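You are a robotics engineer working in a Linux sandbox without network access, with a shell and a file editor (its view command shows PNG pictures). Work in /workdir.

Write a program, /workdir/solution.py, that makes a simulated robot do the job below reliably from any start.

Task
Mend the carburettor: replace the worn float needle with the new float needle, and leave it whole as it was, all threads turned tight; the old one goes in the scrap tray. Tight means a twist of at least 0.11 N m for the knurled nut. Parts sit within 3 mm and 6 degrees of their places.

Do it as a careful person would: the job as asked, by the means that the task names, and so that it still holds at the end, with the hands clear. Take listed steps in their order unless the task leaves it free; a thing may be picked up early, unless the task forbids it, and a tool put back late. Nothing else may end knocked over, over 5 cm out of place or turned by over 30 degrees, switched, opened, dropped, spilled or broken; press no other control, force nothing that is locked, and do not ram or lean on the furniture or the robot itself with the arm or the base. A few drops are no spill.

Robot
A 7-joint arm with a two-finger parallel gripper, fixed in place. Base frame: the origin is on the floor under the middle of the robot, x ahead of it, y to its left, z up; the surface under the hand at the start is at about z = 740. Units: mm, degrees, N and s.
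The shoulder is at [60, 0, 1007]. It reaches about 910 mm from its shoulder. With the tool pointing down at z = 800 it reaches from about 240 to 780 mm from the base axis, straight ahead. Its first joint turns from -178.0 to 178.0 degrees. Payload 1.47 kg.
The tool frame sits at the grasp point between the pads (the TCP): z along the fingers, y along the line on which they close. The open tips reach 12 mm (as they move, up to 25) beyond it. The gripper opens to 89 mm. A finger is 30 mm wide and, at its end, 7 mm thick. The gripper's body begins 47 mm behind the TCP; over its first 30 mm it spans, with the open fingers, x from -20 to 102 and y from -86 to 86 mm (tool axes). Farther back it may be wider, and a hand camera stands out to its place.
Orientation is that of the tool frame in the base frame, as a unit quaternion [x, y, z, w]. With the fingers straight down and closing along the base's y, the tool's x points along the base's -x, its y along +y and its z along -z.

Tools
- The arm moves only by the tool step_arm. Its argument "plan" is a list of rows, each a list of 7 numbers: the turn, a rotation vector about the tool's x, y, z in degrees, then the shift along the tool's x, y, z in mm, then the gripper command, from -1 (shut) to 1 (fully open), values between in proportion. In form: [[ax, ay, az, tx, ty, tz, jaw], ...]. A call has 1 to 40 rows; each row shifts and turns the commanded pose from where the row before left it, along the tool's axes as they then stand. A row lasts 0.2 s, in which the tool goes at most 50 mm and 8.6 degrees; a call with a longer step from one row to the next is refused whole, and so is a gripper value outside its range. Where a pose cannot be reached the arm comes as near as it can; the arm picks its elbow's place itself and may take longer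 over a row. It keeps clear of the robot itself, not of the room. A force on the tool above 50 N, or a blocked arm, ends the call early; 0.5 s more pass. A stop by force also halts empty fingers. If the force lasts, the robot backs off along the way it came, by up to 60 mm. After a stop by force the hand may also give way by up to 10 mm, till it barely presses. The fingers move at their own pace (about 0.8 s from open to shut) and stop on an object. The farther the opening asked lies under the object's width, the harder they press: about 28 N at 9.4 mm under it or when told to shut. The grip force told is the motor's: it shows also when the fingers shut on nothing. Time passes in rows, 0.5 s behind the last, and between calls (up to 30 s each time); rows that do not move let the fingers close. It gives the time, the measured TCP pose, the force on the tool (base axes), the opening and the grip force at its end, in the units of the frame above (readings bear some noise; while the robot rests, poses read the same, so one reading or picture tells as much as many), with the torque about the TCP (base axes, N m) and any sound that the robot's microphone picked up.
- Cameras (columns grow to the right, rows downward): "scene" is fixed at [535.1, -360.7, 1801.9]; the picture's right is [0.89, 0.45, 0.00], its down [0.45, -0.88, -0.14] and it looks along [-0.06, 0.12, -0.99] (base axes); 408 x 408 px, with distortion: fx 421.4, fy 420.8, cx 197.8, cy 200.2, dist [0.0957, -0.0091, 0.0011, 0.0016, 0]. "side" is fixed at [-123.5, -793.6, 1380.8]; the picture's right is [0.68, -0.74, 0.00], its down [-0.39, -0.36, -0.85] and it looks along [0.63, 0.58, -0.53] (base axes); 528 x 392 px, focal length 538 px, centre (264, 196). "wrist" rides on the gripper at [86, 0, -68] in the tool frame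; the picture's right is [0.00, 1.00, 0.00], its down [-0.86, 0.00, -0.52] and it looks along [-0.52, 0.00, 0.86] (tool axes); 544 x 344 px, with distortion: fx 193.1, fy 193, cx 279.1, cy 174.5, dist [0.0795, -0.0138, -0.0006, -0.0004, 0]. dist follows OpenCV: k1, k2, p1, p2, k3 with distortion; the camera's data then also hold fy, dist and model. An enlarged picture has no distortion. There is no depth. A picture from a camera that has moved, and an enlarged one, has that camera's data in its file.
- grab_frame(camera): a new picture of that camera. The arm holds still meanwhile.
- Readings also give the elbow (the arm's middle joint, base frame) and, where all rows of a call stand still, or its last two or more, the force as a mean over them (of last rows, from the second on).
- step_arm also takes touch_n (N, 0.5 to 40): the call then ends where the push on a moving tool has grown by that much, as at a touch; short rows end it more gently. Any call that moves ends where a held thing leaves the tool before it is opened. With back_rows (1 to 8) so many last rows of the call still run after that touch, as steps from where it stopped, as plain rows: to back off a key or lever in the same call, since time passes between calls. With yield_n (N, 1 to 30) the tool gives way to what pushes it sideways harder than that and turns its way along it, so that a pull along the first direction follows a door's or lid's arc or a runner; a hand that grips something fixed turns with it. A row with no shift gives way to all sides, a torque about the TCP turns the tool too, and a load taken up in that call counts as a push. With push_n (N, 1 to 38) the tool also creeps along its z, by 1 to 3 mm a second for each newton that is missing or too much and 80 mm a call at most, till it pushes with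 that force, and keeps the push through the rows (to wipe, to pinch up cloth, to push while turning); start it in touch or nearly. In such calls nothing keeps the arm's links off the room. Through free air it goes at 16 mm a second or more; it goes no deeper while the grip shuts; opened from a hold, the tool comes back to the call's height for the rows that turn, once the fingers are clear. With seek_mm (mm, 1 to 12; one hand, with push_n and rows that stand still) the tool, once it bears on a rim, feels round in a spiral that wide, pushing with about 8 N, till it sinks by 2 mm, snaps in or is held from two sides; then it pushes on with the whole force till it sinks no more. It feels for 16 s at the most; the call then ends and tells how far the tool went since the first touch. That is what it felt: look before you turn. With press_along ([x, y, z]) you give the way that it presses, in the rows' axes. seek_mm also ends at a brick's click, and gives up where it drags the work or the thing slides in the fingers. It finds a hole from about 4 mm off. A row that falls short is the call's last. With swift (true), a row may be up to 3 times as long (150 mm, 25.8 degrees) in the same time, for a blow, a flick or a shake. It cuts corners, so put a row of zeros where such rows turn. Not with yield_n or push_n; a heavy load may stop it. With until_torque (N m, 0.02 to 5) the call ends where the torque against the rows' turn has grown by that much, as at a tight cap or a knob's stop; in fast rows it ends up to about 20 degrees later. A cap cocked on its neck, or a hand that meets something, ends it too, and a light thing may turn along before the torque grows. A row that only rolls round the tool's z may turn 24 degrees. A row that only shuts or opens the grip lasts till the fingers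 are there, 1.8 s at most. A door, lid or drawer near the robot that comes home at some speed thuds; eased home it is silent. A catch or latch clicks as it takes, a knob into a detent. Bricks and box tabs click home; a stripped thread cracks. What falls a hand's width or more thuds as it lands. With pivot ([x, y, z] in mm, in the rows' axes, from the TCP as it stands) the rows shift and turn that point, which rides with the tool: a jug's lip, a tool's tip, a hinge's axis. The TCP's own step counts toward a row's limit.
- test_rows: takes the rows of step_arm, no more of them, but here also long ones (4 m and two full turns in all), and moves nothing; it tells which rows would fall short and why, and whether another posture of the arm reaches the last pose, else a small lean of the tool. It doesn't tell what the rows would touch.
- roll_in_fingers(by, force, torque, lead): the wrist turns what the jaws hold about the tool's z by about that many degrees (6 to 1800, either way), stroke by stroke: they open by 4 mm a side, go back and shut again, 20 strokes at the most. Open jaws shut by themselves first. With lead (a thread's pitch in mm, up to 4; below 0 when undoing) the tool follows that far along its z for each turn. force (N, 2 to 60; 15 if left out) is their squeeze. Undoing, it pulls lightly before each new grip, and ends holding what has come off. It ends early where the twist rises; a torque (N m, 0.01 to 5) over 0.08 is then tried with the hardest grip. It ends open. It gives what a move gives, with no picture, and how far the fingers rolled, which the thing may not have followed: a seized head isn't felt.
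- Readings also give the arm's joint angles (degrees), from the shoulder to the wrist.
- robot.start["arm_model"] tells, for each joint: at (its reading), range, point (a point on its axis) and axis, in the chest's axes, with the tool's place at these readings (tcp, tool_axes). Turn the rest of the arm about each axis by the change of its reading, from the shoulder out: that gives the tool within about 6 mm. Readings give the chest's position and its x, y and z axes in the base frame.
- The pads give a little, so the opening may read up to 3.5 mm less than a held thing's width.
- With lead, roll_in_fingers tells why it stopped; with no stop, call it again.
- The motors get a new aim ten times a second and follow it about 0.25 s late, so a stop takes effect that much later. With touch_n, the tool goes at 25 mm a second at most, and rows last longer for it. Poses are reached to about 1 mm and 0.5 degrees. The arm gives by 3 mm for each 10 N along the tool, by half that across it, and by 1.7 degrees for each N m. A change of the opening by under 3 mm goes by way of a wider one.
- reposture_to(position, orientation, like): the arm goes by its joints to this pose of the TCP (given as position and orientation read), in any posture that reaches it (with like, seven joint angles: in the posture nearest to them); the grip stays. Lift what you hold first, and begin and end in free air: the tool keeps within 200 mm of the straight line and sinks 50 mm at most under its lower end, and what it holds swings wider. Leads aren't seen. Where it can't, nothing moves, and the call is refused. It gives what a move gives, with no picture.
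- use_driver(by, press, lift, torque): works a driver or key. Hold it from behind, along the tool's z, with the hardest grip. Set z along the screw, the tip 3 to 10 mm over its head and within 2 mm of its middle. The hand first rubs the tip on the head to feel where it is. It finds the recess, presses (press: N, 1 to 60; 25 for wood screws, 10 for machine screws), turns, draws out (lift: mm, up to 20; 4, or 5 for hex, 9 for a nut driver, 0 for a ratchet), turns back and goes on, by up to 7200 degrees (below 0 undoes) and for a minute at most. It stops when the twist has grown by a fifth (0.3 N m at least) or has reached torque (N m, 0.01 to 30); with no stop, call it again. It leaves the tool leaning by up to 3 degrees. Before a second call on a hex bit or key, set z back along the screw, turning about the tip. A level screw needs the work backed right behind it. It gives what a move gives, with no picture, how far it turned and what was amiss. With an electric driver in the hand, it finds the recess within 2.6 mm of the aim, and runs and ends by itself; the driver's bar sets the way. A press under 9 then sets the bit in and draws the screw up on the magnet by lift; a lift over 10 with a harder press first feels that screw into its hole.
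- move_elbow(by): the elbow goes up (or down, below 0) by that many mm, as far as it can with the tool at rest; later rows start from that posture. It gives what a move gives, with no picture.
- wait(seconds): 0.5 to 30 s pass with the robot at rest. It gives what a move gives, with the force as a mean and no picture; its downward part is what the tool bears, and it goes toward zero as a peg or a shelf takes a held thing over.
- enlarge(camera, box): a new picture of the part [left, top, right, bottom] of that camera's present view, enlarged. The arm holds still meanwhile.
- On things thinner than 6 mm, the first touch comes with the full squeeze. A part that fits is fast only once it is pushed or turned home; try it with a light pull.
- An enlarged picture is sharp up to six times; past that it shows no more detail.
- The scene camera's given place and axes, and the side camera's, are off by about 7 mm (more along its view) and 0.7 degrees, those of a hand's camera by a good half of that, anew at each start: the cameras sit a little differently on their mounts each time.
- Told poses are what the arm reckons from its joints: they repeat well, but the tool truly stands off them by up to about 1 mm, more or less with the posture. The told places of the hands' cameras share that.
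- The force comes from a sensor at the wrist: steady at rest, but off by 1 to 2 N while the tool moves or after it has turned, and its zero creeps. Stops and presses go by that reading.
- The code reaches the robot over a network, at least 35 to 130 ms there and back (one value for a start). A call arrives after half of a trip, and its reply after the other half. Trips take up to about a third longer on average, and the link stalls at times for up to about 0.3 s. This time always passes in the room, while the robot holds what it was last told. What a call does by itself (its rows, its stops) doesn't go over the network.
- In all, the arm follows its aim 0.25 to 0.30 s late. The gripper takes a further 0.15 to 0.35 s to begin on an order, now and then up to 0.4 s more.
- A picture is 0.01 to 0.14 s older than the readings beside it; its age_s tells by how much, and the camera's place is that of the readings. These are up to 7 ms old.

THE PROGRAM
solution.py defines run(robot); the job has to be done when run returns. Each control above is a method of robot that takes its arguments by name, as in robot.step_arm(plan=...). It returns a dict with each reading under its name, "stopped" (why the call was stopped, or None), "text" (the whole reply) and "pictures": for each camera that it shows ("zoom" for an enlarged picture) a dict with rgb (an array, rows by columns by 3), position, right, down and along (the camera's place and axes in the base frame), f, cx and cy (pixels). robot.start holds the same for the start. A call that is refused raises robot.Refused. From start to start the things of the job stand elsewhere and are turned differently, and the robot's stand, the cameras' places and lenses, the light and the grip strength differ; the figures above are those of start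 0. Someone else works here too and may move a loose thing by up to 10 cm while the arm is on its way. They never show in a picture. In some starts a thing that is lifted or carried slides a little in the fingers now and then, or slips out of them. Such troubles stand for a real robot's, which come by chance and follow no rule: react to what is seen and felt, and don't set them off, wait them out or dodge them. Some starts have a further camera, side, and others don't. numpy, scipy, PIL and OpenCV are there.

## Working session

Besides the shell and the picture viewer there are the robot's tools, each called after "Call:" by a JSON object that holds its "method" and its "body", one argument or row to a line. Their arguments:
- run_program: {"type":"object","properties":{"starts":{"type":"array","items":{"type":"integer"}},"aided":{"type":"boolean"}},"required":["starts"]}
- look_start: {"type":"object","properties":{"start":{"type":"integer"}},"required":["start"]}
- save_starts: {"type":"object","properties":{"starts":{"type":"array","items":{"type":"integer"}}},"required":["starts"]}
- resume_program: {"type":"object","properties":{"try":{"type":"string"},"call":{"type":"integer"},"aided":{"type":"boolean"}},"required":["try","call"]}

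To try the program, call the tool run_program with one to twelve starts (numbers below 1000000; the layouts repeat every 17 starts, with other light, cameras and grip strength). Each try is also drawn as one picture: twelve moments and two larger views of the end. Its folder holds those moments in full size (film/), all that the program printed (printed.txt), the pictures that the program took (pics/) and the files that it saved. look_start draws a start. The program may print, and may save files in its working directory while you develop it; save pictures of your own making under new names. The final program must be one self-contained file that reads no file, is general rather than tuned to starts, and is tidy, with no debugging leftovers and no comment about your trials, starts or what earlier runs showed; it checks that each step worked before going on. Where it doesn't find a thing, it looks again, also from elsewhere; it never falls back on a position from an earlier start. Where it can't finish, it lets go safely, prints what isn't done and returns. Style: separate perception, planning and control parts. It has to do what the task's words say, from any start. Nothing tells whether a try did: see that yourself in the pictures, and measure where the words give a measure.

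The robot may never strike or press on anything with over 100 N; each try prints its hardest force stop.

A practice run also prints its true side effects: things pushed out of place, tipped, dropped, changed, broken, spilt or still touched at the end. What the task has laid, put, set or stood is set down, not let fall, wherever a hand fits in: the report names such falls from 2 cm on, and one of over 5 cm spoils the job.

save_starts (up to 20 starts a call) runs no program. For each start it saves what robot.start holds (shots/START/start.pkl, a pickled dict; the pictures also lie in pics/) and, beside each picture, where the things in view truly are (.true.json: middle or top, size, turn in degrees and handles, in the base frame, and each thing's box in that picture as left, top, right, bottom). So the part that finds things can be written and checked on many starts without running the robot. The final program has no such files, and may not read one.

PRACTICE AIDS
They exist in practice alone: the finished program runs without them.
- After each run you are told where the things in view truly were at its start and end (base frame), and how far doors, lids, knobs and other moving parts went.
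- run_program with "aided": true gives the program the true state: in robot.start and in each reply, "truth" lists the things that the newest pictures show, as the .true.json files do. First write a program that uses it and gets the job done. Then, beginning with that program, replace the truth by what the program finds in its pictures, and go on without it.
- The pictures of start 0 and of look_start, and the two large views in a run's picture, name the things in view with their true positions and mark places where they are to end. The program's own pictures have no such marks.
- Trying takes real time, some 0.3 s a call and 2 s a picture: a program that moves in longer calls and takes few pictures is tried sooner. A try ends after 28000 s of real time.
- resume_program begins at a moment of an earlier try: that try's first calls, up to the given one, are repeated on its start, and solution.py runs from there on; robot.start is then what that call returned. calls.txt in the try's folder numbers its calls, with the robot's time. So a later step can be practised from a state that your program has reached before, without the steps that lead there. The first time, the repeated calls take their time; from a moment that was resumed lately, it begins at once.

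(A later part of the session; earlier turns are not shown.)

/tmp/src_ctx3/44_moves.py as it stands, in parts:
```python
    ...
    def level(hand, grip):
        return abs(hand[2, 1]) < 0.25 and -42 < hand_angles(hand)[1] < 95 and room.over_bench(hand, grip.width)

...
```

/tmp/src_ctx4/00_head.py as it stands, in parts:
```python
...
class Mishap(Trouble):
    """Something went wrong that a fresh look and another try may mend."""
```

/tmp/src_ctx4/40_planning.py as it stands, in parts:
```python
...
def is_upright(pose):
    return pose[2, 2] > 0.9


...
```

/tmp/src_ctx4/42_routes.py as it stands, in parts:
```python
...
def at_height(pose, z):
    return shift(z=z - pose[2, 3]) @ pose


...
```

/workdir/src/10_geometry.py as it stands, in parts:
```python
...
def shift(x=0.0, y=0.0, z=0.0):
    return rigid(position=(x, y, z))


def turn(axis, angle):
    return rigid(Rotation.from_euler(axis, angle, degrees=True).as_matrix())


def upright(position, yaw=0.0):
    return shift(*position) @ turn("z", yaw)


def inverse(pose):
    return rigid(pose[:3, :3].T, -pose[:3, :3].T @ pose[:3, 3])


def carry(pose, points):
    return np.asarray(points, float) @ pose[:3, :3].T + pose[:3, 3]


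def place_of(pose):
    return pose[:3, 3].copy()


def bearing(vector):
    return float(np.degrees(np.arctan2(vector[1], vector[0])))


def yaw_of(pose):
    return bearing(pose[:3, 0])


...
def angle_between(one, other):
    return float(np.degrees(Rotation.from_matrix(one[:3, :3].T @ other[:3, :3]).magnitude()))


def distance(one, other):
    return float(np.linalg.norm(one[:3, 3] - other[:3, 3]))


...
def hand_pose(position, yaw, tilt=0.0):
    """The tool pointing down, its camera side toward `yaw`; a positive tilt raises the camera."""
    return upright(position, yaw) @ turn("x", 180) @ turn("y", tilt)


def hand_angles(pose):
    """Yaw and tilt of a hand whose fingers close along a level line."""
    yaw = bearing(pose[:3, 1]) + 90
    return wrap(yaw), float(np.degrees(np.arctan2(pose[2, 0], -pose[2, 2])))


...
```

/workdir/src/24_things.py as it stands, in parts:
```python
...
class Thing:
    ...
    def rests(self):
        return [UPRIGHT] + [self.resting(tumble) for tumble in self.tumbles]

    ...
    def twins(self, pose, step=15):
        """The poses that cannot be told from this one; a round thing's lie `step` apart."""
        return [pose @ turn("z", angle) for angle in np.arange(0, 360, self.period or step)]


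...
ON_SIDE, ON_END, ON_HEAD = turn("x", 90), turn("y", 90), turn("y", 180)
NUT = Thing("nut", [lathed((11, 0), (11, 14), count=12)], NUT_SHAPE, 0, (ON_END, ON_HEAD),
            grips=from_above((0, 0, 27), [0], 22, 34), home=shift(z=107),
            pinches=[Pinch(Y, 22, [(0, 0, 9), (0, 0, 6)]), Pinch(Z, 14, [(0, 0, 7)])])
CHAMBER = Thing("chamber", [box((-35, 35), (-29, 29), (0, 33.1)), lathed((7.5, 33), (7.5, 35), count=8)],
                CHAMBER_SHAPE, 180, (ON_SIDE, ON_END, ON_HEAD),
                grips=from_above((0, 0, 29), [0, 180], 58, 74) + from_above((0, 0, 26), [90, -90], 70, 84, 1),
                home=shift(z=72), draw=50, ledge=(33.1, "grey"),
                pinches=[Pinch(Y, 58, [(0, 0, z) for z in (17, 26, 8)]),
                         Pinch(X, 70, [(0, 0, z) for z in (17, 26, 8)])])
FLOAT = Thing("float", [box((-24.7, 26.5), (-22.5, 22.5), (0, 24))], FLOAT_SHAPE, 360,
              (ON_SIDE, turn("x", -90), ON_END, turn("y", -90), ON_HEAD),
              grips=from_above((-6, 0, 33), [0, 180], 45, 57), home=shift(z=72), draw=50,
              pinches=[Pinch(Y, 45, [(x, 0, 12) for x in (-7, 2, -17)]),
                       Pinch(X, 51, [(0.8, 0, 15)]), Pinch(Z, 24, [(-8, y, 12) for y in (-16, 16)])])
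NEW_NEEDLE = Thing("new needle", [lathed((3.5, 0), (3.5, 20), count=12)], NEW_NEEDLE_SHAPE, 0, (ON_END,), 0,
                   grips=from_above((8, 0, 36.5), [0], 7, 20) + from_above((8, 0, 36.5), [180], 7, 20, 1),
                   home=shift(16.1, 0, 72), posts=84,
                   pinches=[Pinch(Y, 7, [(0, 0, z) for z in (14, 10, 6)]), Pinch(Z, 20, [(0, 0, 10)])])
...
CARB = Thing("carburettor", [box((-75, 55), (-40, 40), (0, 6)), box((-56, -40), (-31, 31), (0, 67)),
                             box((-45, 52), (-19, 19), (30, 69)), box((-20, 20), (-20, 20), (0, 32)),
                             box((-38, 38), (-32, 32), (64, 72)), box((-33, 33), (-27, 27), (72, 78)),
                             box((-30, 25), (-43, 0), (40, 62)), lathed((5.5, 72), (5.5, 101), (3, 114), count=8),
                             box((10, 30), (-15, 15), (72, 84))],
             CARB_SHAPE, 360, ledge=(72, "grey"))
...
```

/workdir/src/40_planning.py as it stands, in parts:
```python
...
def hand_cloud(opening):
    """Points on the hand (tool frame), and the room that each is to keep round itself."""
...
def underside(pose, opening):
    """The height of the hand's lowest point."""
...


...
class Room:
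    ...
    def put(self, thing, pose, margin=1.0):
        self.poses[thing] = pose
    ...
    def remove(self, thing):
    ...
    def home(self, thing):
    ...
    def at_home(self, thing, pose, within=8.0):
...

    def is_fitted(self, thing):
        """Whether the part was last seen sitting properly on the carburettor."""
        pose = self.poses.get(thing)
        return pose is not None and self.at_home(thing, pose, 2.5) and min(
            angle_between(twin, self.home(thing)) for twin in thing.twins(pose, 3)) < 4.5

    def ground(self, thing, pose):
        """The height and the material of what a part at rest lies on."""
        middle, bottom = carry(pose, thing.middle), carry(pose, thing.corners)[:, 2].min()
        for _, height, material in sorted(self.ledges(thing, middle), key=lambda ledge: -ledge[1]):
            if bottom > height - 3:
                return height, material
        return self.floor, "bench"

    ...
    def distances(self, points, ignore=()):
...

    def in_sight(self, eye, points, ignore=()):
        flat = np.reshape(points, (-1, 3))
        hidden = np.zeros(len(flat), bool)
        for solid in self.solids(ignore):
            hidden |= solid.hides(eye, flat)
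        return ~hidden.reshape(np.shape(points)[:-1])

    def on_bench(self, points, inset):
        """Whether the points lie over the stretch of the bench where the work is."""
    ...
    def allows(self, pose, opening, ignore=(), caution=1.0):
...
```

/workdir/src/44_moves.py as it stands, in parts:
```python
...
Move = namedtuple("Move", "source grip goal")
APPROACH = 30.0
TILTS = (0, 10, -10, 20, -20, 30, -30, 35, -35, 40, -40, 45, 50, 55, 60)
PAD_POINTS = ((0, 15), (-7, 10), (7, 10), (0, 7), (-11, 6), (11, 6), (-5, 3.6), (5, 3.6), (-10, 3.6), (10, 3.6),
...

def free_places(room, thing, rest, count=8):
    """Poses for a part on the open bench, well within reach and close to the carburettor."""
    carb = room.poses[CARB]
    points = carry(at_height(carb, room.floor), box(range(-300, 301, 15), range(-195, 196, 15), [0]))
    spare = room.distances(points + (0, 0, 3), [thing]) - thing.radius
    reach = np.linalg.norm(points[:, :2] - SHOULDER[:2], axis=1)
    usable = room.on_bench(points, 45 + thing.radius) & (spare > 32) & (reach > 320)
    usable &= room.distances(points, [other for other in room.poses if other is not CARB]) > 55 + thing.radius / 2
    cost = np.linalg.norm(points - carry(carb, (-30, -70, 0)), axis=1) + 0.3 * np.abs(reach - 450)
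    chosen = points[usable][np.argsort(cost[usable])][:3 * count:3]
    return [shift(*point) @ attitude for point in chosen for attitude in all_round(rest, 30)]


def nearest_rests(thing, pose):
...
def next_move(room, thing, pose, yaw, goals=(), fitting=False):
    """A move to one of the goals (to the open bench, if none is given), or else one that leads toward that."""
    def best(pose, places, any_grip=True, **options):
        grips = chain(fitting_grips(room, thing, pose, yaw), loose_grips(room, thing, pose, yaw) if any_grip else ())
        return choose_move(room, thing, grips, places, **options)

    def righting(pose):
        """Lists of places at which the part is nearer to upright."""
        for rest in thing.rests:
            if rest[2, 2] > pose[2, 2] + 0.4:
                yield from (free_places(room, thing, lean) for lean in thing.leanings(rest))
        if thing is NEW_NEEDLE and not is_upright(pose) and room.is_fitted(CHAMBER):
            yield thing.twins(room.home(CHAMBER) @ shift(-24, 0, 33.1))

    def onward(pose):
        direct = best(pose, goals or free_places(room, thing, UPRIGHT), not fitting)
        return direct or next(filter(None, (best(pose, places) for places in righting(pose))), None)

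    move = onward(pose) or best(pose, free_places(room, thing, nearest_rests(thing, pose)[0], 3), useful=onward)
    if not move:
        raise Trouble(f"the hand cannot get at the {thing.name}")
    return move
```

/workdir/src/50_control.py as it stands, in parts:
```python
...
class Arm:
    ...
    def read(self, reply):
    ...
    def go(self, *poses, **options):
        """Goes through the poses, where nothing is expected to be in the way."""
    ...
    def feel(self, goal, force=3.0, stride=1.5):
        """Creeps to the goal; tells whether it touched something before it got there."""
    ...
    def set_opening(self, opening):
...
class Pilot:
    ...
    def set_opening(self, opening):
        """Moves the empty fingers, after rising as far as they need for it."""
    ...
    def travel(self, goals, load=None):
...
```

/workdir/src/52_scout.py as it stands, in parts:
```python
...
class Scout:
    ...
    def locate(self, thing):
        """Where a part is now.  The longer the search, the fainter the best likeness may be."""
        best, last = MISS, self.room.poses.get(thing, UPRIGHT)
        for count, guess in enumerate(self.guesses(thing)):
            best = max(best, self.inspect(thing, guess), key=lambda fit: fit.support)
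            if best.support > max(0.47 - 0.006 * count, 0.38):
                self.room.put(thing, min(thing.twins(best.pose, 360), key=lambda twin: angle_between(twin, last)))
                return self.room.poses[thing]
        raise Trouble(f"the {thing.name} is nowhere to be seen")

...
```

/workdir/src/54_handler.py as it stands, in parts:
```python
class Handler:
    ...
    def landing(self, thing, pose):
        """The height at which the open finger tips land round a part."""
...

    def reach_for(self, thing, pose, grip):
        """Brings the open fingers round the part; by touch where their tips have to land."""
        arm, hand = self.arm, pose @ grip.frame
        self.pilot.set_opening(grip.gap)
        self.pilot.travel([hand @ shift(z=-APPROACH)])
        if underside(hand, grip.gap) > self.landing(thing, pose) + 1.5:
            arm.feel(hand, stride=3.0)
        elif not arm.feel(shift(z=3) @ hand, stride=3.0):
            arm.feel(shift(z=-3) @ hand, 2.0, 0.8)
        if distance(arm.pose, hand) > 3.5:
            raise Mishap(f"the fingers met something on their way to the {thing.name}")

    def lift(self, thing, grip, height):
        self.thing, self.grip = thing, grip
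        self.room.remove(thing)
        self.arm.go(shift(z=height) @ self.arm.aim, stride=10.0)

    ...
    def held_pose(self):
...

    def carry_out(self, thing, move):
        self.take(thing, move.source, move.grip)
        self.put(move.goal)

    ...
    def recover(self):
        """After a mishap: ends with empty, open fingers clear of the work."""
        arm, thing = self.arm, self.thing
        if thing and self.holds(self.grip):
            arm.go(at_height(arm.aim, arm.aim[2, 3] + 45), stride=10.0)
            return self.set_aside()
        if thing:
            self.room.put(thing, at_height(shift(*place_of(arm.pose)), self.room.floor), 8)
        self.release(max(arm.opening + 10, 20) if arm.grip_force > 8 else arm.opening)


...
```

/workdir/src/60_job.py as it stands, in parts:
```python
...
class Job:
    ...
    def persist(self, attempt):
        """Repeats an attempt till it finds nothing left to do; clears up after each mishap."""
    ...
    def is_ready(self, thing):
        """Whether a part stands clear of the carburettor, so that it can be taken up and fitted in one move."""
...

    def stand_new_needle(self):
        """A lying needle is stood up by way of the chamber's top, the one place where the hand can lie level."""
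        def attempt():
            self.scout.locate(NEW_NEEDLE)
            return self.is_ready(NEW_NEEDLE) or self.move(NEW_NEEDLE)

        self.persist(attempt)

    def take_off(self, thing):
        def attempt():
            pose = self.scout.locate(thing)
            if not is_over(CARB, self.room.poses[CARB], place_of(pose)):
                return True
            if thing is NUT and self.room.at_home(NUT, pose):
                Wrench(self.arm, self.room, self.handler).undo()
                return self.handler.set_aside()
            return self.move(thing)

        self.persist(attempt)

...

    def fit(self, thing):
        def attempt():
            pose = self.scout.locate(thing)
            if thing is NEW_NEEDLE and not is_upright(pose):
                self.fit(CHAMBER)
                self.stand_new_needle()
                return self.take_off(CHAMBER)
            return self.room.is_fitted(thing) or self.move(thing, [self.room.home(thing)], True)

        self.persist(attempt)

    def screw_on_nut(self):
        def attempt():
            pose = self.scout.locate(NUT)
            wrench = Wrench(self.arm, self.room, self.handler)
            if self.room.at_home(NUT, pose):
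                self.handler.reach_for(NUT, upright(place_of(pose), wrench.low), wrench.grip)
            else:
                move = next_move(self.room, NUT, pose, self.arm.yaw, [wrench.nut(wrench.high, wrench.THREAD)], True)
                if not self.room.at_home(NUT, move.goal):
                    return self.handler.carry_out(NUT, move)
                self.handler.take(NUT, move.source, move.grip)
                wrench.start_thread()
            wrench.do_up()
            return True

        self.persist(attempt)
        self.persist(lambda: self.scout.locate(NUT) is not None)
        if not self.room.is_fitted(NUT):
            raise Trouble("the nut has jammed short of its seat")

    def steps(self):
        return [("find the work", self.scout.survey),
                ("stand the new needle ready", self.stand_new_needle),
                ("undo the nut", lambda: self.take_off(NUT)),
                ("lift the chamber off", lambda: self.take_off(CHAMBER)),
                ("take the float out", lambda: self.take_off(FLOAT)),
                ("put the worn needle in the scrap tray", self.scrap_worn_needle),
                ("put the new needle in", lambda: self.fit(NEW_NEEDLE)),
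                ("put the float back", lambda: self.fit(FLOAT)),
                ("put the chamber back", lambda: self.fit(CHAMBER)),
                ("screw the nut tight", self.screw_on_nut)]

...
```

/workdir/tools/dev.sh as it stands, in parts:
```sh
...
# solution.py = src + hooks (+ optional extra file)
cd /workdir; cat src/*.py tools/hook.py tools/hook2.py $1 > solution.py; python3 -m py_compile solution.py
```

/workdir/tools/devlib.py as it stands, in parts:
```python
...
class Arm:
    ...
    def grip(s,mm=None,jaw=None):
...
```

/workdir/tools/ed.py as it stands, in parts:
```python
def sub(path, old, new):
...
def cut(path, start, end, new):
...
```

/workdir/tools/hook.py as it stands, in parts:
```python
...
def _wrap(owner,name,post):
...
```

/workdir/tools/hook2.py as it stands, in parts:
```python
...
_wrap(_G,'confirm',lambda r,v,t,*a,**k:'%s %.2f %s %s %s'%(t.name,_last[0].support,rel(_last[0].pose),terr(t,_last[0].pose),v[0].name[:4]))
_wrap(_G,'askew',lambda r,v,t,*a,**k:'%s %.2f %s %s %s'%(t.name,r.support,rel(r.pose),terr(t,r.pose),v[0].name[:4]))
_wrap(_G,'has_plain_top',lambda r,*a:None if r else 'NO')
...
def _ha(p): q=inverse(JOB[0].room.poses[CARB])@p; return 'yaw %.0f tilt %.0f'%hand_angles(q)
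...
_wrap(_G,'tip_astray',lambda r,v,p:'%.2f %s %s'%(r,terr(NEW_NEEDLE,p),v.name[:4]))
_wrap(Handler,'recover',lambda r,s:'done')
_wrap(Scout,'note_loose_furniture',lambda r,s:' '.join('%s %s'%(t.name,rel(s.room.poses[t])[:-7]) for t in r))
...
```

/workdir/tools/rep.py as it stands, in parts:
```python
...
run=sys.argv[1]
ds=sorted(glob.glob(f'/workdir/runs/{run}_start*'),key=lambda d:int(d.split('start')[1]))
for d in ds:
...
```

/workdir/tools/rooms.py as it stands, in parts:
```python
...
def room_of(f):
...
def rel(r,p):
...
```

Call:
{"method": "run_program", "body": {
  "starts": [7,8,9,10,11,12,13,14,15,16],
  "aided": true
}}

```text
start 7: the program ran to its end; ended at 712 s after 367 calls; force stops 0; side effects: none; picture: runs/023_start7/film.png
truly, at the start (base frame, mm): float chamber middle [453.0, 262.0, 829.0], turned -45.0 degrees; knurled nut middle [453.0, 262.0, 854.0], turned -45.0 degrees; carb scrap top [516.0, 362.0, 744.0], turned -138.0 degrees
truly, at the end (base frame, mm): float chamber middle [453.0, 262.0, 829.0], turned -45.0 degrees; knurled nut middle [453.0, 262.0, 854.0], turned -136.0 degrees; worn float needle middle [506.0, 349.0, 754.0], turned 42.0 degrees; carb scrap top [516.0, 362.0, 744.0], turned -138.0 degrees; scrap tray middle [516.0, 362.0, 752.0], turned -138.0 degrees; needle block middle [368.0, 417.0, 750.0], turned -45.0 degrees; carburettor leaflet middle [729.0, 145.0, 873.0], turned -46.0 degrees
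[367 t712] END cpu 31 j3max 53 j7max 145

start 8: the program ran to its end; ended at 689 s after 358 calls; force stops 0; side effects: none; picture: runs/023_start8/film.png
truly, at the start (base frame, mm): float chamber middle [488.0, 297.0, 829.0], turned -45.0 degrees; knurled nut middle [488.0, 297.0, 854.0], turned -45.0 degrees; carb scrap top [552.0, 380.0, 744.0], turned -148.0 degrees; needle block middle [403.0, 453.0, 750.0], turned -45.0 degrees; scrap tray middle [552.0, 380.0, 752.0], turned -148.0 degrees; carburettor leaflet middle [710.0, 112.0, 873.0], turned -63.0 degrees
truly, at the end (base frame, mm): float chamber middle [488.0, 298.0, 829.0], turned -45.0 degrees; knurled nut middle [488.0, 297.0, 854.0], turned -145.0 degrees; worn float needle middle [553.0, 379.0, 754.0], turned 31.0 degrees; carb scrap top [552.0, 380.0, 744.0], turned -148.0 degrees; scrap tray middle [552.0, 380.0, 752.0], turned -148.0 degrees; carburettor leaflet middle [710.0, 112.0, 873.0], turned -63.0 degrees; needle block middle [403.0, 453.0, 750.0], turned -45.0 degrees
[358 t689] END cpu 31 j3max 50 j7max 157

start 9: the program ran to its end; ended at 311 s after 161 calls; force stops 0; side effects: none; picture: runs/023_start9/film.png
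truly, at the start (base frame, mm): float chamber middle [405.0, -235.0, 829.0], turned -90.0 degrees; knurled nut middle [405.0, -235.0, 854.0], turned -90.0 degrees; carb scrap top [375.0, -435.0, 744.0], turned -90.0 degrees; needle block middle [455.0, -65.0, 750.0], turned -90.0 degrees
truly, at the end (base frame, mm): new float needle middle [443.0, 18.0, 750.0], turned -99.0 degrees; twin float middle [510.0, 49.0, 752.0], turned -120.0 degrees; float chamber middle [540.0, -191.0, 757.0], turned -120.0 degrees; knurled nut middle [286.0, -235.0, 747.0], turned -85.0 degrees; worn float needle middle [405.0, -251.0, 822.0], turned -90.0 degrees; carb scrap top [375.0, -435.0, 744.0], turned -90.0 degrees; needle block middle [455.0, -65.0, 750.0], turned -90.0 degrees; scrap tray middle [375.0, -435.0, 752.0], turned -90.0 degrees; carburettor leaflet middle [549.0, -580.0, 873.0], turned -90.0 degrees
Stopped: the hand cannot get at the worn needle. Not done: put the worn needle in the scrap tray; put the new needle in; put the float back; put the chamber back; screw the nut tight.
[161 t311] END cpu 25 j3max 53 j7max 128

start 10: the program ran to its end; ended at 760 s after 411 calls; force stops 0; side effects: none; picture: runs/023_start10/film.png
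truly, at the start (base frame, mm): new float needle middle [100.0, 562.0, 743.0], turned -105.0 degrees; float chamber middle [185.0, 505.0, 829.0], turned 0.0 degrees; knurled nut middle [185.0, 505.0, 854.0], turned 0.0 degrees; carb scrap top [385.0, 475.0, 744.0], turned 0.0 degrees; needle block middle [15.0, 555.0, 750.0], turned 0.0 degrees
truly, at the end (base frame, mm): float chamber middle [186.0, 505.0, 829.0], turned 0.0 degrees; knurled nut middle [185.0, 505.0, 854.0], turned -50.0 degrees; worn float needle middle [386.0, 476.0, 754.0], turned 0.0 degrees; carb scrap top [385.0, 475.0, 744.0], turned 0.0 degrees; needle block middle [15.0, 555.0, 750.0], turned 0.0 degrees; scrap tray middle [385.0, 475.0, 752.0], turned 0.0 degrees; carburettor leaflet middle [530.0, 648.0, 873.0], turned 0.0 degrees
[41 t71] step_arm STOPPED: stopped in row 16: the held thing left the tool; the commanded pose is now the measured one
Trying again: the arm stopped: stopped in row 16: the held thing left the tool; the commanded pose is now the measured one.
[411 t760] END cpu 37 j3max 52 j7max 151

start 11: the program ran to its end; ended at 618 s after 323 calls; force stops 0; side effects: none; picture: runs/023_start11/film.png
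truly, at the start (base frame, mm): float chamber middle [455.0, -235.0, 829.0], turned -90.0 degrees; knurled nut middle [455.0, -235.0, 854.0], turned -90.0 degrees; carb scrap top [425.0, -435.0, 744.0], turned -90.0 degrees; needle block middle [505.0, -65.0, 750.0], turned -90.0 degrees; scrap tray middle [425.0, -435.0, 752.0], turned -90.0 degrees
truly, at the end (base frame, mm): float chamber middle [455.0, -234.0, 829.0], turned -90.0 degrees; knurled nut middle [455.0, -235.0, 854.0], turned 48.0 degrees; worn float needle middle [426.0, -435.0, 754.0], turned -120.0 degrees; carb scrap top [425.0, -435.0, 744.0], turned -90.0 degrees; needle block middle [505.0, -65.0, 750.0], turned -90.0 degrees; scrap tray middle [425.0, -435.0, 752.0], turned -90.0 degrees; carburettor leaflet middle [594.0, -567.0, 873.0], turned -89.0 degrees
[323 t618] END cpu 31 j3max 36 j7max 144

start 12: the program ran to its end; ended at 727 s after 410 calls; force stops 0; side effects: none; picture: runs/023_start12/film.png
truly, at the start (base frame, mm): float chamber middle [156.0, -488.0, 829.0], turned -135.0 degrees; knurled nut middle [156.0, -488.0, 854.0], turned -135.0 degrees; carb scrap top [-7.0, -608.0, 744.0], turned -135.0 degrees; scrap tray middle [-7.0, -608.0, 752.0], turned -135.0 degrees; carburettor leaflet middle [-3.0, -826.0, 873.0], turned -135.0 degrees
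truly, at the end (base frame, mm): float chamber middle [156.0, -488.0, 829.0], turned 45.0 degrees; knurled nut middle [156.0, -488.0, 854.0], turned 157.0 degrees; worn float needle middle [-7.0, -609.0, 754.0], turned -165.0 degrees; carb scrap top [-7.0, -608.0, 744.0], turned -135.0 degrees; needle block middle [311.0, -403.0, 750.0], turned -135.0 degrees; scrap tray middle [-7.0, -608.0, 752.0], turned -135.0 degrees; carburettor leaflet middle [-3.0, -826.0, 873.0], turned -135.0 degrees
Trying again: the float does not go into its place.
[282 t501] step_arm STOPPED: stopped in row 9: the held thing left the tool; the commanded pose is now the measured one
Trying again: the arm stopped: stopped in row 9: the held thing left the tool; the commanded pose is now the measured one.
Trying again: the fingers met something on their way to the chamber.
[410 t727] END cpu 35 j3max 55 j7max 131

start 13: the program ran to its end; ended at 74 s after 47 calls; force stops 0; side effects: none; picture: runs/023_start13/film.png
truly, at the start (base frame, mm): new float needle middle [487.0, 275.0, 743.0], turned 146.0 degrees; float chamber middle [453.0, 332.0, 829.0], turned -45.0 degrees; knurled nut middle [453.0, 332.0, 854.0], turned -45.0 degrees; carb scrap top [573.0, 170.0, 744.0], turned -45.0 degrees; needle block middle [368.0, 488.0, 750.0], turned -45.0 degrees; scrap tray middle [573.0, 170.0, 752.0], turned -45.0 degrees
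truly, at the end (base frame, mm): new float needle middle [487.0, 275.0, 743.0], turned 146.0 degrees; float chamber middle [453.0, 332.0, 829.0], turned -45.0 degrees; knurled nut middle [453.0, 332.0, 854.0], turned -45.0 degrees; carb scrap top [573.0, 170.0, 744.0], turned -45.0 degrees; scrap tray middle [573.0, 170.0, 752.0], turned -45.0 degrees; needle block middle [368.0, 488.0, 750.0], turned -45.0 degrees; carburettor leaflet middle [803.0, 185.0, 873.0], turned -46.0 degrees
Stopped: the hand cannot get at the new needle. Not done: stand the new needle ready; undo the nut; lift the chamber off; take the float out; put the worn needle in the scrap tray; put the new needle in; put the float back; put the chamber back; screw the nut tight.
[47 t74] END cpu 21 j3max 23 j7max 131

start 14: the program ran to its end; ended at 695 s after 376 calls; force stops 0; side effects: none; picture: runs/023_start14/film.png
truly, at the start (base frame, mm): new float needle middle [348.0, 369.0, 743.0], turned -141.0 degrees; float chamber middle [417.0, 297.0, 829.0], turned -45.0 degrees; knurled nut middle [417.0, 297.0, 854.0], turned -45.0 degrees; carb scrap top [537.0, 134.0, 744.0], turned -45.0 degrees; scrap tray middle [537.0, 134.0, 752.0], turned -45.0 degrees
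truly, at the end (base frame, mm): new float needle middle [428.0, 286.0, 822.0], turned -29.0 degrees; float chamber middle [418.0, 297.0, 829.0], turned -45.0 degrees; knurled nut middle [417.0, 297.0, 854.0], turned 104.0 degrees; worn float needle middle [538.0, 133.0, 754.0], turned -75.0 degrees; carb scrap top [537.0, 134.0, 744.0], turned -45.0 degrees; needle block middle [332.0, 453.0, 750.0], turned -45.0 degrees; scrap tray middle [537.0, 134.0, 752.0], turned -45.0 degrees; carburettor leaflet middle [753.0, 152.0, 873.0], turned -46.0 degrees
[376 t695] END cpu 34 j3max 51 j7max 153

start 15: the program ran to its end; ended at 661 s after 358 calls; force stops 0; side effects: none; picture: runs/023_start15/film.png
truly, at the start (base frame, mm): new float needle middle [334.0, -54.0, 750.0], turned -119.0 degrees; float chamber middle [405.0, -185.0, 829.0], turned -90.0 degrees; knurled nut middle [405.0, -185.0, 854.0], turned -90.0 degrees; carb scrap top [375.0, -385.0, 744.0], turned -90.0 degrees; scrap tray middle [375.0, -385.0, 752.0], turned -90.0 degrees; carburettor leaflet middle [543.0, -500.0, 873.0], turned -92.0 degrees
truly, at the end (base frame, mm): float chamber middle [405.0, -185.0, 829.0], turned -90.0 degrees; knurled nut middle [405.0, -185.0, 854.0], turned 75.0 degrees; worn float needle middle [378.0, -385.0, 754.0], turned -120.0 degrees; carb scrap top [375.0, -385.0, 744.0], turned -90.0 degrees; needle block middle [455.0, -15.0, 750.0], turned -90.0 degrees; scrap tray middle [375.0, -385.0, 752.0], turned -90.0 degrees; carburettor leaflet middle [543.0, -500.0, 873.0], turned -92.0 degrees
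[358 t661] END cpu 34 j3max 52 j7max 156

start 16: the program ran to its end; ended at 310 s after 162 calls; force stops 0; side effects: none; picture: runs/023_start16/film.png
truly, at the start (base frame, mm): new float needle middle [415.0, 378.0, 750.0], turned -26.0 degrees; float chamber middle [559.0, 297.0, 829.0], turned -45.0 degrees; knurled nut middle [559.0, 297.0, 854.0], turned -45.0 degrees; carb scrap top [642.0, 371.0, 744.0], turned 53.0 degrees
truly, at the end (base frame, mm): new float needle middle [415.0, 378.0, 750.0], turned -26.0 degrees; twin float middle [337.0, 373.0, 752.0], turned 0.0 degrees; float chamber middle [591.0, 118.0, 757.0], turned -90.0 degrees; knurled nut middle [453.0, 234.0, 747.0], turned 104.0 degrees; worn float needle middle [570.0, 286.0, 822.0], turned -45.0 degrees; carb scrap top [642.0, 371.0, 744.0], turned 53.0 degrees; scrap tray middle [642.0, 371.0, 752.0], turned 53.0 degrees; needle block middle [474.0, 453.0, 750.0], turned -45.0 degrees; carburettor leaflet middle [877.0, 142.0, 873.0], turned -50.0 degrees
Stopped: the hand cannot get at the worn needle. Not done: put the worn needle in the scrap tray; put the new needle in; put the float back; put the chamber back; screw the nut tight.
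[162 t310] END cpu 26 j3max 31 j7max 146
```

```bash
cd /workdir && python3 tools/rep.py 023; sed -n '/take float/,$p' runs/023_start12/said.txt | sed -n '12,50p' | cut -c1-140; tail -3 runs/023_start9/said.txt | cut -c1-140;  tail -3 runs/023_start16/said.txt | cut -c1-140
```

```text
== 7 L7 367 t712 | END cpu 31 j3max 53 j7max 145 
== 8 L8 358 t689 | END cpu 31 j3max 50 j7max 157 
== 9 L9 161 t311 | END cpu 25 j3max 53 j7max 128 Stopped: the hand cannot get at the worn needle. Not done: put the worn needle in the scra
== 10 L10 411 t760 | new needle up0.00 | 41:!try_travel: row 16: held thing left tool | new needle up0.00 | END cpu 37 j3max 52 j7max 151 
== 11 L11 323 t618 | END cpu 31 j3max 36 j7max 144 
== 12 L12 410 t727 | 222:short float 3.2 | 225:short float 5.1 | 229:short float 3.0 | 233:short float 3.2 | 237:short float 3.3 | 240:short float 7.6 | 243:short float 5.7 | 282:!try_travel: row 9: held thing left tool | 291:!take:fingers met something on their way to chamber | 308:short chamber 6.0 | 311:short chamber 7.6 | END cpu 35 j3max 55 j7max 131 
== 13 L13 47 t74 | r.24 | 42:spot | new needle up0.00 | END cpu 21 j3max 23 j7max 131 Stopped: the hand cannot get at the new needle. Not done: stand the new needle ready; undo
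== 14 L14 376 t695 | new needle up0.00 | 288:short chamber 9.5 | 291:short chamber 10.5 | END cpu 34 j3max 51 j7max 153 
== 15 L15 358 t661 | END cpu 34 j3max 52 j7max 156 
== 16 L16 162 t310 | END cpu 26 j3max 31 j7max 146 Stopped: the hand cannot get at the worn needle. Not done: put the worn needle in the scra
[195 t358] take new needle yaw -178 tilt 0 op 6.9
[198 t368] tip_astray 0.28 err [-0.2  0.   1. ] d046
[201 t374] lower new needle [16.1  0.  72. ] y0 up1.00 yaw 0 tilt 0 short 0.1
[208 t383] confirm new needle 0.61 [15.8 -0.1 72. ] y0 up1.00 err [-0.8 -0.2  0.5] d047
[212 t390] recognise float 0.61 [-44.4 120.1  -0. ] y-15 up1.00  d049
[217 t401] take float yaw -15 tilt 0 op 45.2
[219 t404] pose_in_hand float 0.59 shift [-0.3 -0.   0.9] rot 0.3  d051
[222 t410] lower float [ 0.  0. 72.] y0 up1.00 yaw 0 tilt 0 short 3.2
[225 t413] lower float [ 1.3 -0.  72. ] y0 up1.00 yaw 0 tilt 0 short 5.1
[229 t417] lower float [-1.3  0.  72. ] y0 up1.00 yaw 0 tilt 0 short 3.0
[233 t421] lower float [-0.  -1.3 72. ] y0 up1.00 yaw 0 tilt 0 short 3.2
[237 t425] lower float [ 0.   1.3 72. ] y0 up1.00 yaw 0 tilt 0 short 3.3
[240 t428] lower float [ 2.6 -0.  72. ] y0 up1.00 yaw 0 tilt 0 short 7.6
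[243 t431] lower float [-2.6  0.  72. ] y0 up1.00 yaw 0 tilt 0 short 5.7
[247 t437] pose_in_hand float 0.63 shift [-0.3 -0.   3.3] rot 1.3  d052
[250 t442] lower float [-45. 120.  -0.] y-45 up1.00 yaw -45 tilt 0 short -0.2
[252 t445] recover done
[256 t451] recognise float 0.60 [-45.4 120.8  -0.2] y-45 up1.00  d053
[261 t463] take float yaw -45 tilt 0 op 44.8
[263 t466] pose_in_hand float 0.58 shift [ 0.3 -0.   0.9] rot -0.0  d055
[266 t473] lower float [ 0.  0. 72.] y0 up1.00 yaw 0 tilt 0 short 0.1
[272 t482] confirm float 0.49 [-0.   0.3 72. ] y0 up1.00  d056
[276 t489] recognise chamber 0.63 [-165.1  -74.2   -0. ] y165 up1.00 err [ 0.  -0.1  1. ] d058
[281 t499] take chamber yaw 165 tilt 0 op 58.0
[282 t501] step_arm STOPPED: stopped in row 9: the held thing left the tool; the commanded pose is now the measured one
[282 t501] RAISE in try_travel Mishap('the arm stopped: stopped in row 9: the held thing left the tool; the commanded pose is now the measur
[284 t503] recover done
[288 t509] recognise chamber 0.62 [-163.2  -74.6   -0.1] y162 up1.00 err [-0.6 -1.2  0.9] d060
[291 t517] RAISE in take Mishap('the fingers met something on their way to the chamber')
[293 t519] recover done
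[299 t526] recognise chamber 0.56 [-157.  -135.9   -0.2] y162 up1.00 err [-0.2 -1.1  0.9] d062
[304 t537] take chamber yaw -18 tilt 0 op 58.0
[306 t545] pose_in_hand chamber 0.49 shift [ 0.7 -0.   0.8] rot -0.5 err [-0.  -0.2 -0.3] d064
[308 t550] lower chamber [ 0.  0. 72.] y0 up1.00 yaw -180 tilt 0 short 6.0
[311 t553] lower chamber [-1.3  0.  72. ] y0 up1.00 yaw -180 tilt 0 short 7.6
[315 t558] lower chamber [ 1.3  0.  72. ] y0 up1.00 yaw -180 tilt 0 short -0.4
[323 t568] confirm chamber 0.55 [-0.3  0.9 72. ] y0 up1.00 err [ 0.1 -0.5  1. ] d065
[329 t577] recognise nut 0.68 [ -15.7 -119.3    0.2] y135 up1.00 err [-0.6 -0.6  0.8] d067
[336 t588] take nut yaw 0 tilt 0 op 21.6
[156 t297] note_loose_furniture scrap tray [199.7 -29.2   0.9] y-180 needle block [-170.8   50.1    0.9] y-180
[160 t307] confirm worn needle 0.82 [15.8 -0.  71.6] y-0 up1.00 err [ 0.2  0.5 -0.8] d037
[161 t311] END cpu 25 j3max 53 j7max 128
[157 t296] note_loose_furniture scrap tray [  6.8 109.6   0.2] y99
[161 t305] confirm worn needle 0.81 [15.7 -0.3 71.6] y-0 up1.00 err [-1.1 -0.7 -0.8] d036
[162 t310] END cpu 26 j3max 31 j7max 146
```

```bash
cd /workdir && cut -c1-200 runs/023_start13/said.txt | tail -7; python3 tools/pk.py /tmp/a.png 2 1 $(ls runs/023_start13/d*inspect* | tail -4)
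```

```text
[24 t34] feel_floor 740.31
[30 t46] measure_carburettor 0.61 err [-0.6  0.6  1.1] z740.6
[34 t55] recognise new needle 0.24 [ 179.4 -196.    -0.3] y45 up1.00 err [ -47.2 -207.8    7.3] d017
[38 t60] note_loose_furniture scrap tray [201.8 -33.3  -0.3] y-180 needle block [-167.3   49.1   -0.3] y180
[42 t60] spot new needle 0.70 [ 69.4 -25.9   3.2] y105 up0.00 | 0.57 [ 52.  -37.3  -0.3] y45 up1.00 | 0.50 [-56.9 -37.6  -0.3] y45 up1.00
[46 t71] recognise new needle 0.60 [ 67.2 -25.1   3.2] y102 up0.00 err [0.5 0.5 0.8] d026
[47 t74] END cpu 21 j3max 23 j7max 131
```

View /tmp/a.png

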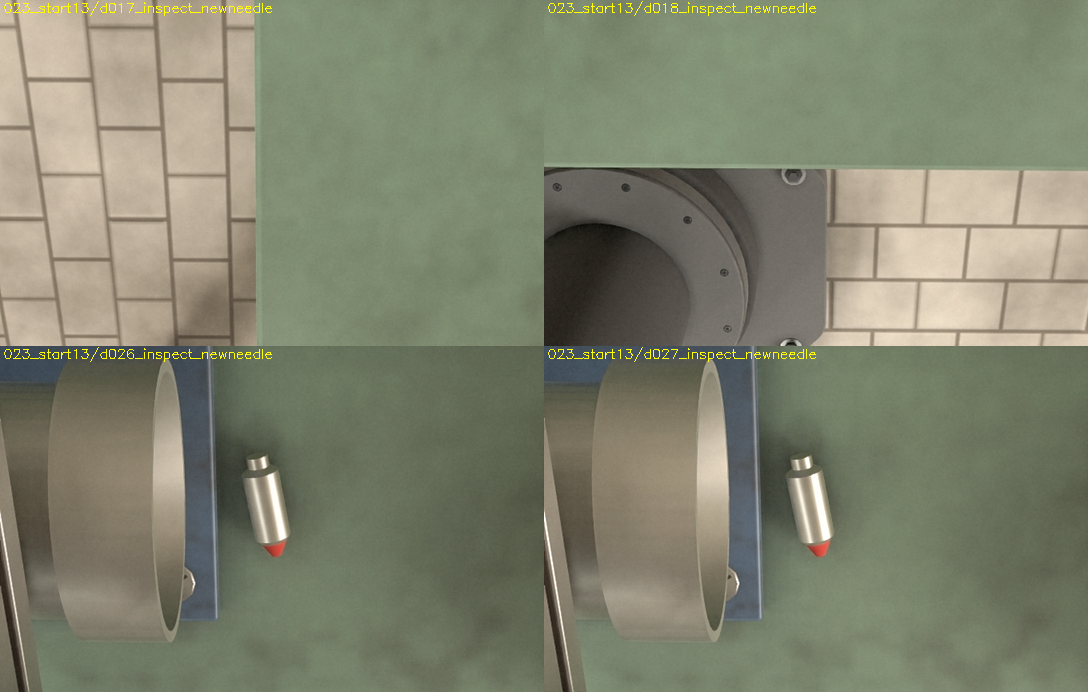

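```bash
cd /workdir && python3 - <<'EOF'
import sys; sys.path.insert(0,'tools')
from ed import *
sub('src/44_moves.py','''APPROACH = 30.0
''','''Shove = namedtuple("Shove", "start way goal")
APPROACH = 30.0
NEARLY_SHUT = 4.0
''')
sub('src/44_moves.py','''def free_places(''','''def strokes(thing, pose, heading):
    """Poses of the nearly shut hand just behind a part, from which its tips can shove it toward a heading."""
    frame = upright(carry(pose, thing.middle), heading)
    part = carry(inverse(frame) @ pose, thing.corners)
    for tilt, yaw in product((0, -5, 5, -15, 20, 45), (90, -90, 0, 180)):
        hand = hand_pose((0, 0, 0), yaw, tilt)
        cloud = carry(hand, hand_cloud(NEARLY_SHUT)[0])
        heights = cloud[:, 2] - cloud[:, 2].min()
        tips, front = cloud[heights < 4.5, 1], cloud[heights < np.ptp(part[:, 2]), 0].max()
        for aside in (tips.mean(), tips.min() + 3, tips.max() - 3):
            yield frame @ shift(part[:, 0].min() - front - 4, -aside, part[:, 2].min() - cloud[:, 2].min()) @ hand


def choose_shove(room, thing, pose, useful):
    """A way to shove a part out of a tight corner, or None."""
    corners = carry(pose, thing.corners)
    spare = min(room.distances(corners, [thing]).min(), 1.0) - 1.5
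    for turned, length in product(sorted(range(0, 360, 15), key=lambda angle: angle % 90 > 0), (35, 65, 95)):
        heading = bearing(pose[:3, 1]) + turned
        way = carry(turn("z", heading), (length, 0, 0))
        slides = [shift(*share * way) for share in np.linspace(0, 1, length // 8)]
        path = np.array([carry(slide, corners) for slide in slides])
        if room.distances(path, [thing]).min() < spare or not room.on_bench(path[-1], 15).all():
            continue
        starts = (start for start in strokes(thing, pose, heading)
                  if all(room.allows(shift(z=rise) @ start, NEARLY_SHUT) for rise in (0, APPROACH / 2, APPROACH))
                  and all(room.allows(slide @ start, NEARLY_SHUT, [thing]) for slide in slides))
        for start in islice(starts, 1):
            if useful(slides[-1] @ pose):
                return Shove(start, way, slides[-1] @ pose)
    return None


def free_places(''')
sub('src/44_moves.py','''    move = onward(pose) or best(pose, free_places(room, thing, nearest_rests(thing, pose)[0], 3), useful=onward)
''','''    move = (onward(pose) or best(pose, free_places(room, thing, nearest_rests(thing, pose)[0], 3), useful=onward)
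            or choose_shove(room, thing, pose, lambda goal: best(goal, free_places(room, thing, rest, 3))))
''')
sub('src/44_moves.py','''    move = (onward(pose) or best(pose, free_places(room, thing, nearest_rests(thing, pose)[0], 3), useful=onward)
            or choose_shove(room, thing, pose, lambda goal: best(goal, free_places(room, thing, rest, 3))))
''','''    in_the_open = free_places(room, thing, nearest_rests(thing, pose)[0], 3)
    move = (onward(pose) or best(pose, in_the_open, useful=onward)
            or choose_shove(room, thing, pose, lambda goal: best(goal, in_the_open)))
''')
sub('src/54_handler.py','''    def carry_out(self, thing, move):
''','''    def shove(self, thing, move):
        """Feels for the ground behind a part, and pushes the part along with the finger tips."""
        arm = self.arm
        self.pilot.set_opening(NEARLY_SHUT)
        self.pilot.travel([shift(z=APPROACH) @ move.start])
        self.land(thing, move.start)
        arm.go(shift(z=1.3) @ arm.aim)
        arm.feel(shift(*move.way) @ arm.aim, 4.0, 2.0)
        arm.go(shift(*-move.way / 15) @ arm.aim, shift(z=APPROACH) @ arm.aim, stride=10.0)
        self.room.put(thing, move.goal, 8)

    def carry_out(self, thing, move):
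        if isinstance(move, Shove):
            return self.shove(thing, move)
''')
cut('src/54_handler.py','''    def reach_for(self''','''    def lift(self''','''    def land(self, thing, hand, on_tips=True):
        """Creeps to a pose beside a part; by touch where the finger tips have to land."""
        if not on_tips:
            self.arm.feel(hand, stride=3.0)
        elif not self.arm.feel(shift(z=3) @ hand, stride=3.0):
            self.arm.feel(shift(z=-3) @ hand, 2.0, 0.8)
        if distance(self.arm.pose, hand) > 3.5:
            raise Mishap(f"the fingers met something on their way to the {thing.name}")

    def reach_for(self, thing, pose, grip):
        """Brings the open fingers round the part."""
        hand = pose @ grip.frame
        self.pilot.set_opening(grip.gap)
        self.pilot.travel([hand @ shift(z=-APPROACH)])
        self.land(thing, hand, underside(hand, grip.gap) < self.landing(thing, pose) + 1.5)

''')
sub('src/54_handler.py','''            self.room.put(thing, at_height(shift(*place_of(arm.pose)), self.room.floor), 8)''','''            self.room.put(thing, upright((*arm.pose[:2, 3], self.room.floor), yaw_of(self.held_pose())), 8)''')
sub('src/52_scout.py','''                self.room.put(thing, min(thing.twins(best.pose, 360), key=lambda twin: angle_between(twin, last)))
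                return self.room.poses[thing]
''','''                pose = min(thing.twins(best.pose, 360), key=lambda twin: angle_between(twin, last))
                self.room.put(thing, self.room.seated(thing, pose))
                return self.room.poses[thing]
''')
cut('src/40_planning.py','''    def is_fitted(self''','''    def ground(self''','''    def seated(self, thing, pose):
        """The part's exact place on the carburettor, if a pose that was seen is close to it; else that pose."""
        seats = (seat for seat in thing.twins(self.home(thing), 360) if self.at_home(thing, pose, 2.5)
                 and (angle_between(seat, pose) < 4.5 if thing.period else is_upright(pose)))
        return next(seats, pose)

    def is_fitted(self, thing):
        """Whether the part was last seen sitting properly on the carburettor."""
        return thing in self.poses and self.at_home(thing, self.poses[thing], 1e-6)

''')
sub('tools/hook.py' if "Handler,'recover'" in open('tools/hook.py').read() else 'tools/hook2.py',"_wrap(Handler,'recover'","_wrap(Handler,'shove',lambda r,s,t,m:'SHOVE %s %s'%(_ha(m.start),m.way))\n_wrap(Handler,'recover'")
sub('tools/rep.py',"'askew',","'askew','shove',")
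EOF
cat > tools/t24.py <<'EOF'
from rooms import *
for f,p in (('023_start13/d026',((67.2,-25.1,3.5),102)),('022_start2/d041',((-157.6,21.1,3.5),-59)),('022_start2/d041',((-180,18,3.5),0)),('022_start2/d041',((-20,-44,3.5),0)),('022_start2/d041',((-79,-10,3.5),90)),('022_start2/d041',((138,-40,3.5),90))):
    r,v=room_of(glob.glob('/workdir/runs/'+f+'*')[0]); t=NEW_NEEDLE
    for x in (NUT,CHAMBER,FLOAT): r.put(x,r.home(x))
    pose=r.poses[CARB]@upright(*p)@ON_END; r.put(t,pose); t0=time.time()
    try: m=next_move(r,t,pose,0)
    except Trouble as e: print(f,p,e,'%.0fs'%(time.time()-t0)); continue
    H=inverse(r.poses[CARB])@(m.start if isinstance(m,Shove) else m.source@m.grip.frame)
    print(f,p,type(m).__name__,m.grip[1:] if isinstance(m,Move) else '',place_of(H),np.round(hand_angles(H)),'->',rel(r,m.goal),'%.0fs'%(time.time()-t0),flush=True)
EOF
python3 tools/t24.py
```

```text
023_start13/d026 ((67.2, -25.1, 3.5), 102) Shove  [81.12  7.44 25.68] [-3. -5.] -> [ 65. -60.   4.] y102 up0.00 2s
022_start2/d041 ((-157.6, 21.1, 3.5), -59) Shove  [-131.19   -0.1    24.55] [91.  0.] -> [-223.   20.    4.] y-59 up0.00 2s
022_start2/d041 ((-180, 18, 3.5), 0) the hand cannot get at the new needle 3s
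022_start2/d041 ((-20, -44, 3.5), 0) the hand cannot get at the new needle 3s
022_start2/d041 ((-79, -10, 3.5), 90) Shove  [-93.78  23.    25.68] [-180.   -5.] -> [-79. -75.   4.] y90 up0.00 2s
022_start2/d041 ((138, -40, 3.5), 90) the hand cannot get at the new needle 3s
```

```bash
cd /workdir && python3 - <<'EOF'
import sys; sys.path.insert(0,'tools')
from ed import *
cut('src/44_moves.py','''def strokes(''','''def free_places(''','''def strokes(thing, pose, heading, overlap):
    """Poses of the nearly shut hand just behind a part, from which its tips can shove it toward a heading."""
    frame = upright(carry(pose, thing.middle), heading)
    part = carry(inverse(frame) @ pose, thing.corners)
    rear = part[part[:, 0] < part[:, 0].min() + 2, 1].mean()
    for tilt, yaw in product((0, -15, 20, 45), (90, -90, 0, 180)):
        hand = hand_pose((0, 0, 0), yaw, tilt)
        cloud = carry(hand, hand_cloud(NEARLY_SHUT)[0])
        heights = cloud[:, 2] - cloud[:, 2].min()
        tips, front = cloud[heights < 3, 1], cloud[heights < np.ptp(part[:, 2]), 0].max()
        least, most = max(rear, 0) + overlap - tips.max(), min(rear, 0) - overlap - tips.min()
        for aside in ((least + most) / 2, least, most) if least <= most else ():
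            yield frame @ shift(part[:, 0].min() - front - 4, aside, part[:, 2].min() - cloud[:, 2].min()) @ hand


def choose_shove(room, thing, pose, useful):
    """A way to shove a part out of a tight corner, or None."""
    corners = carry(pose, thing.corners)
    spare = min(room.distances(corners, [thing]).min(), 1.0) - 1.5
    turns = sorted(range(0, 360, 15), key=lambda angle: angle % 90 > 0)
    for overlap, turned, length in product((4, -0.5), turns, (35, 65, 95)):
        heading = bearing(pose[:3, 1]) + turned
        way = carry(turn("z", heading), (length, 0, 0))
        slides = [shift(*share * way) for share in np.linspace(0, 1, length // 8)]
        path = np.array([carry(slide, corners) for slide in slides])
        if room.distances(path, [thing]).min() < spare or not room.on_bench(path[-1], 15).all():
            continue
        starts = (start for start in strokes(thing, pose, heading, overlap)
                  if all(room.allows(shift(z=rise) @ start, NEARLY_SHUT) for rise in (0, APPROACH / 2, APPROACH))
                  and all(room.allows(slide @ start, NEARLY_SHUT, [thing]) for slide in slides))
        for start in islice(starts, 1):
            if useful(slides[-1] @ pose):
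                return Shove(start, way, slides[-1] @ pose)
    return None


''')
sub('src/40_planning.py','''    def in_sight(self''','''    def gap_to(self, thing, points):
        return self.distances(points, [other for other in self.poses if other is not thing])

    def in_sight(self''')
sub('src/44_moves.py','''room.distances(points, [other for other in room.poses if other is not CARB]) >''','''room.gap_to(CARB, points) >''')
cut('src/60_job.py','''    def stand_new_needle(self):''','''    def take_off(self''','''    def lies_by_carburettor(self, pose):
        """Whether the new needle lies where the fitted chamber leaves no room for the hand."""
        middle = carry(pose, NEW_NEEDLE.middle)
        return not is_upright(pose) and middle[2] < self.room.floor + 20 and self.room.gap_to(CARB, middle) < 20

    def stand_new_needle(self):
        """A lying needle is stood up by way of the chamber's top, the one place where the hand can lie level."""
        def attempt():
            pose = self.scout.locate(NEW_NEEDLE)
            return self.is_ready(NEW_NEEDLE) or self.lies_by_carburettor(pose) or self.move(NEW_NEEDLE)

        self.persist(attempt)

''')
cut('src/60_job.py','''    def fit(self, thing):''','''    def screw_on_nut''','''    def fit(self, thing):
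        def attempt():
            self.scout.locate(thing)
            return self.room.is_fitted(thing) or self.move(thing, [self.room.home(thing)], True)

        self.persist(attempt)

    def fit_new_needle(self):
        def attempt():
            room, pose = self.room, self.scout.locate(NEW_NEEDLE)
            if is_upright(pose):
                return room.is_fitted(NEW_NEEDLE) or self.move(NEW_NEEDLE, [room.home(NEW_NEEDLE)], True)
            if room.gap_to(CARB, place_of(pose)) < 45:
                return self.move(NEW_NEEDLE, free_places(room, NEW_NEEDLE, NEW_NEEDLE.rests[1]))
            self.fit(CHAMBER)
            self.stand_new_needle()
            return self.take_off(CHAMBER)

        self.persist(attempt)

''')
sub('src/60_job.py','''lambda: self.fit(NEW_NEEDLE)),''','''self.fit_new_needle),''')
EOF
cat >> tools/t24.py <<'EOF'
r,v=room_of(glob.glob('/workdir/runs/023_start13/d026*')[0])
for x in (NUT,CHAMBER,FLOAT): r.remove(x)
pose=r.poses[CARB]@upright((67.2,-25.1,3.5),102)@ON_END; r.put(t,pose)
m=next_move(r,t,pose,0,free_places(r,t,t.rests[1])); H=inverse(r.poses[CARB])@m.source@m.grip.frame; print(m.grip[1:],place_of(H),hand_angles(H))
EOF
python3 tools/t24.py; tools/dev.sh
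```

```text
023_start13/d026 ((67.2, -25.1, 3.5), 102) the hand cannot get at the new needle 5s
022_start2/d041 ((-157.6, 21.1, 3.5), -59) Shove  [-131.21    0.9    24.55] [91.  0.] -> [-223.   20.    4.] y-59 up0.00 2s
022_start2/d041 ((-180, 18, 3.5), 0) Shove  [-147.      1.5    24.55] [90.  0.] -> [-245.   18.    4.] y0 up0.00 3s
022_start2/d041 ((-20, -44, 3.5), 0) the hand cannot get at the new needle 4s
022_start2/d041 ((-79, -10, 3.5), 90) Shove  [-87.46  23.    27.52] [ 0. 45.] -> [-79. -75.   4.] y90 up0.00 3s
022_start2/d041 ((138, -40, 3.5), 90) Shove  [121.5   -7.    24.55] [0. 0.] -> [ 138. -105.    4.] y90 up0.00 3s
(20, 32, 0) [ 77.84 -12.62  24.89] (12.0, 1.3167668997641506e-47)
```

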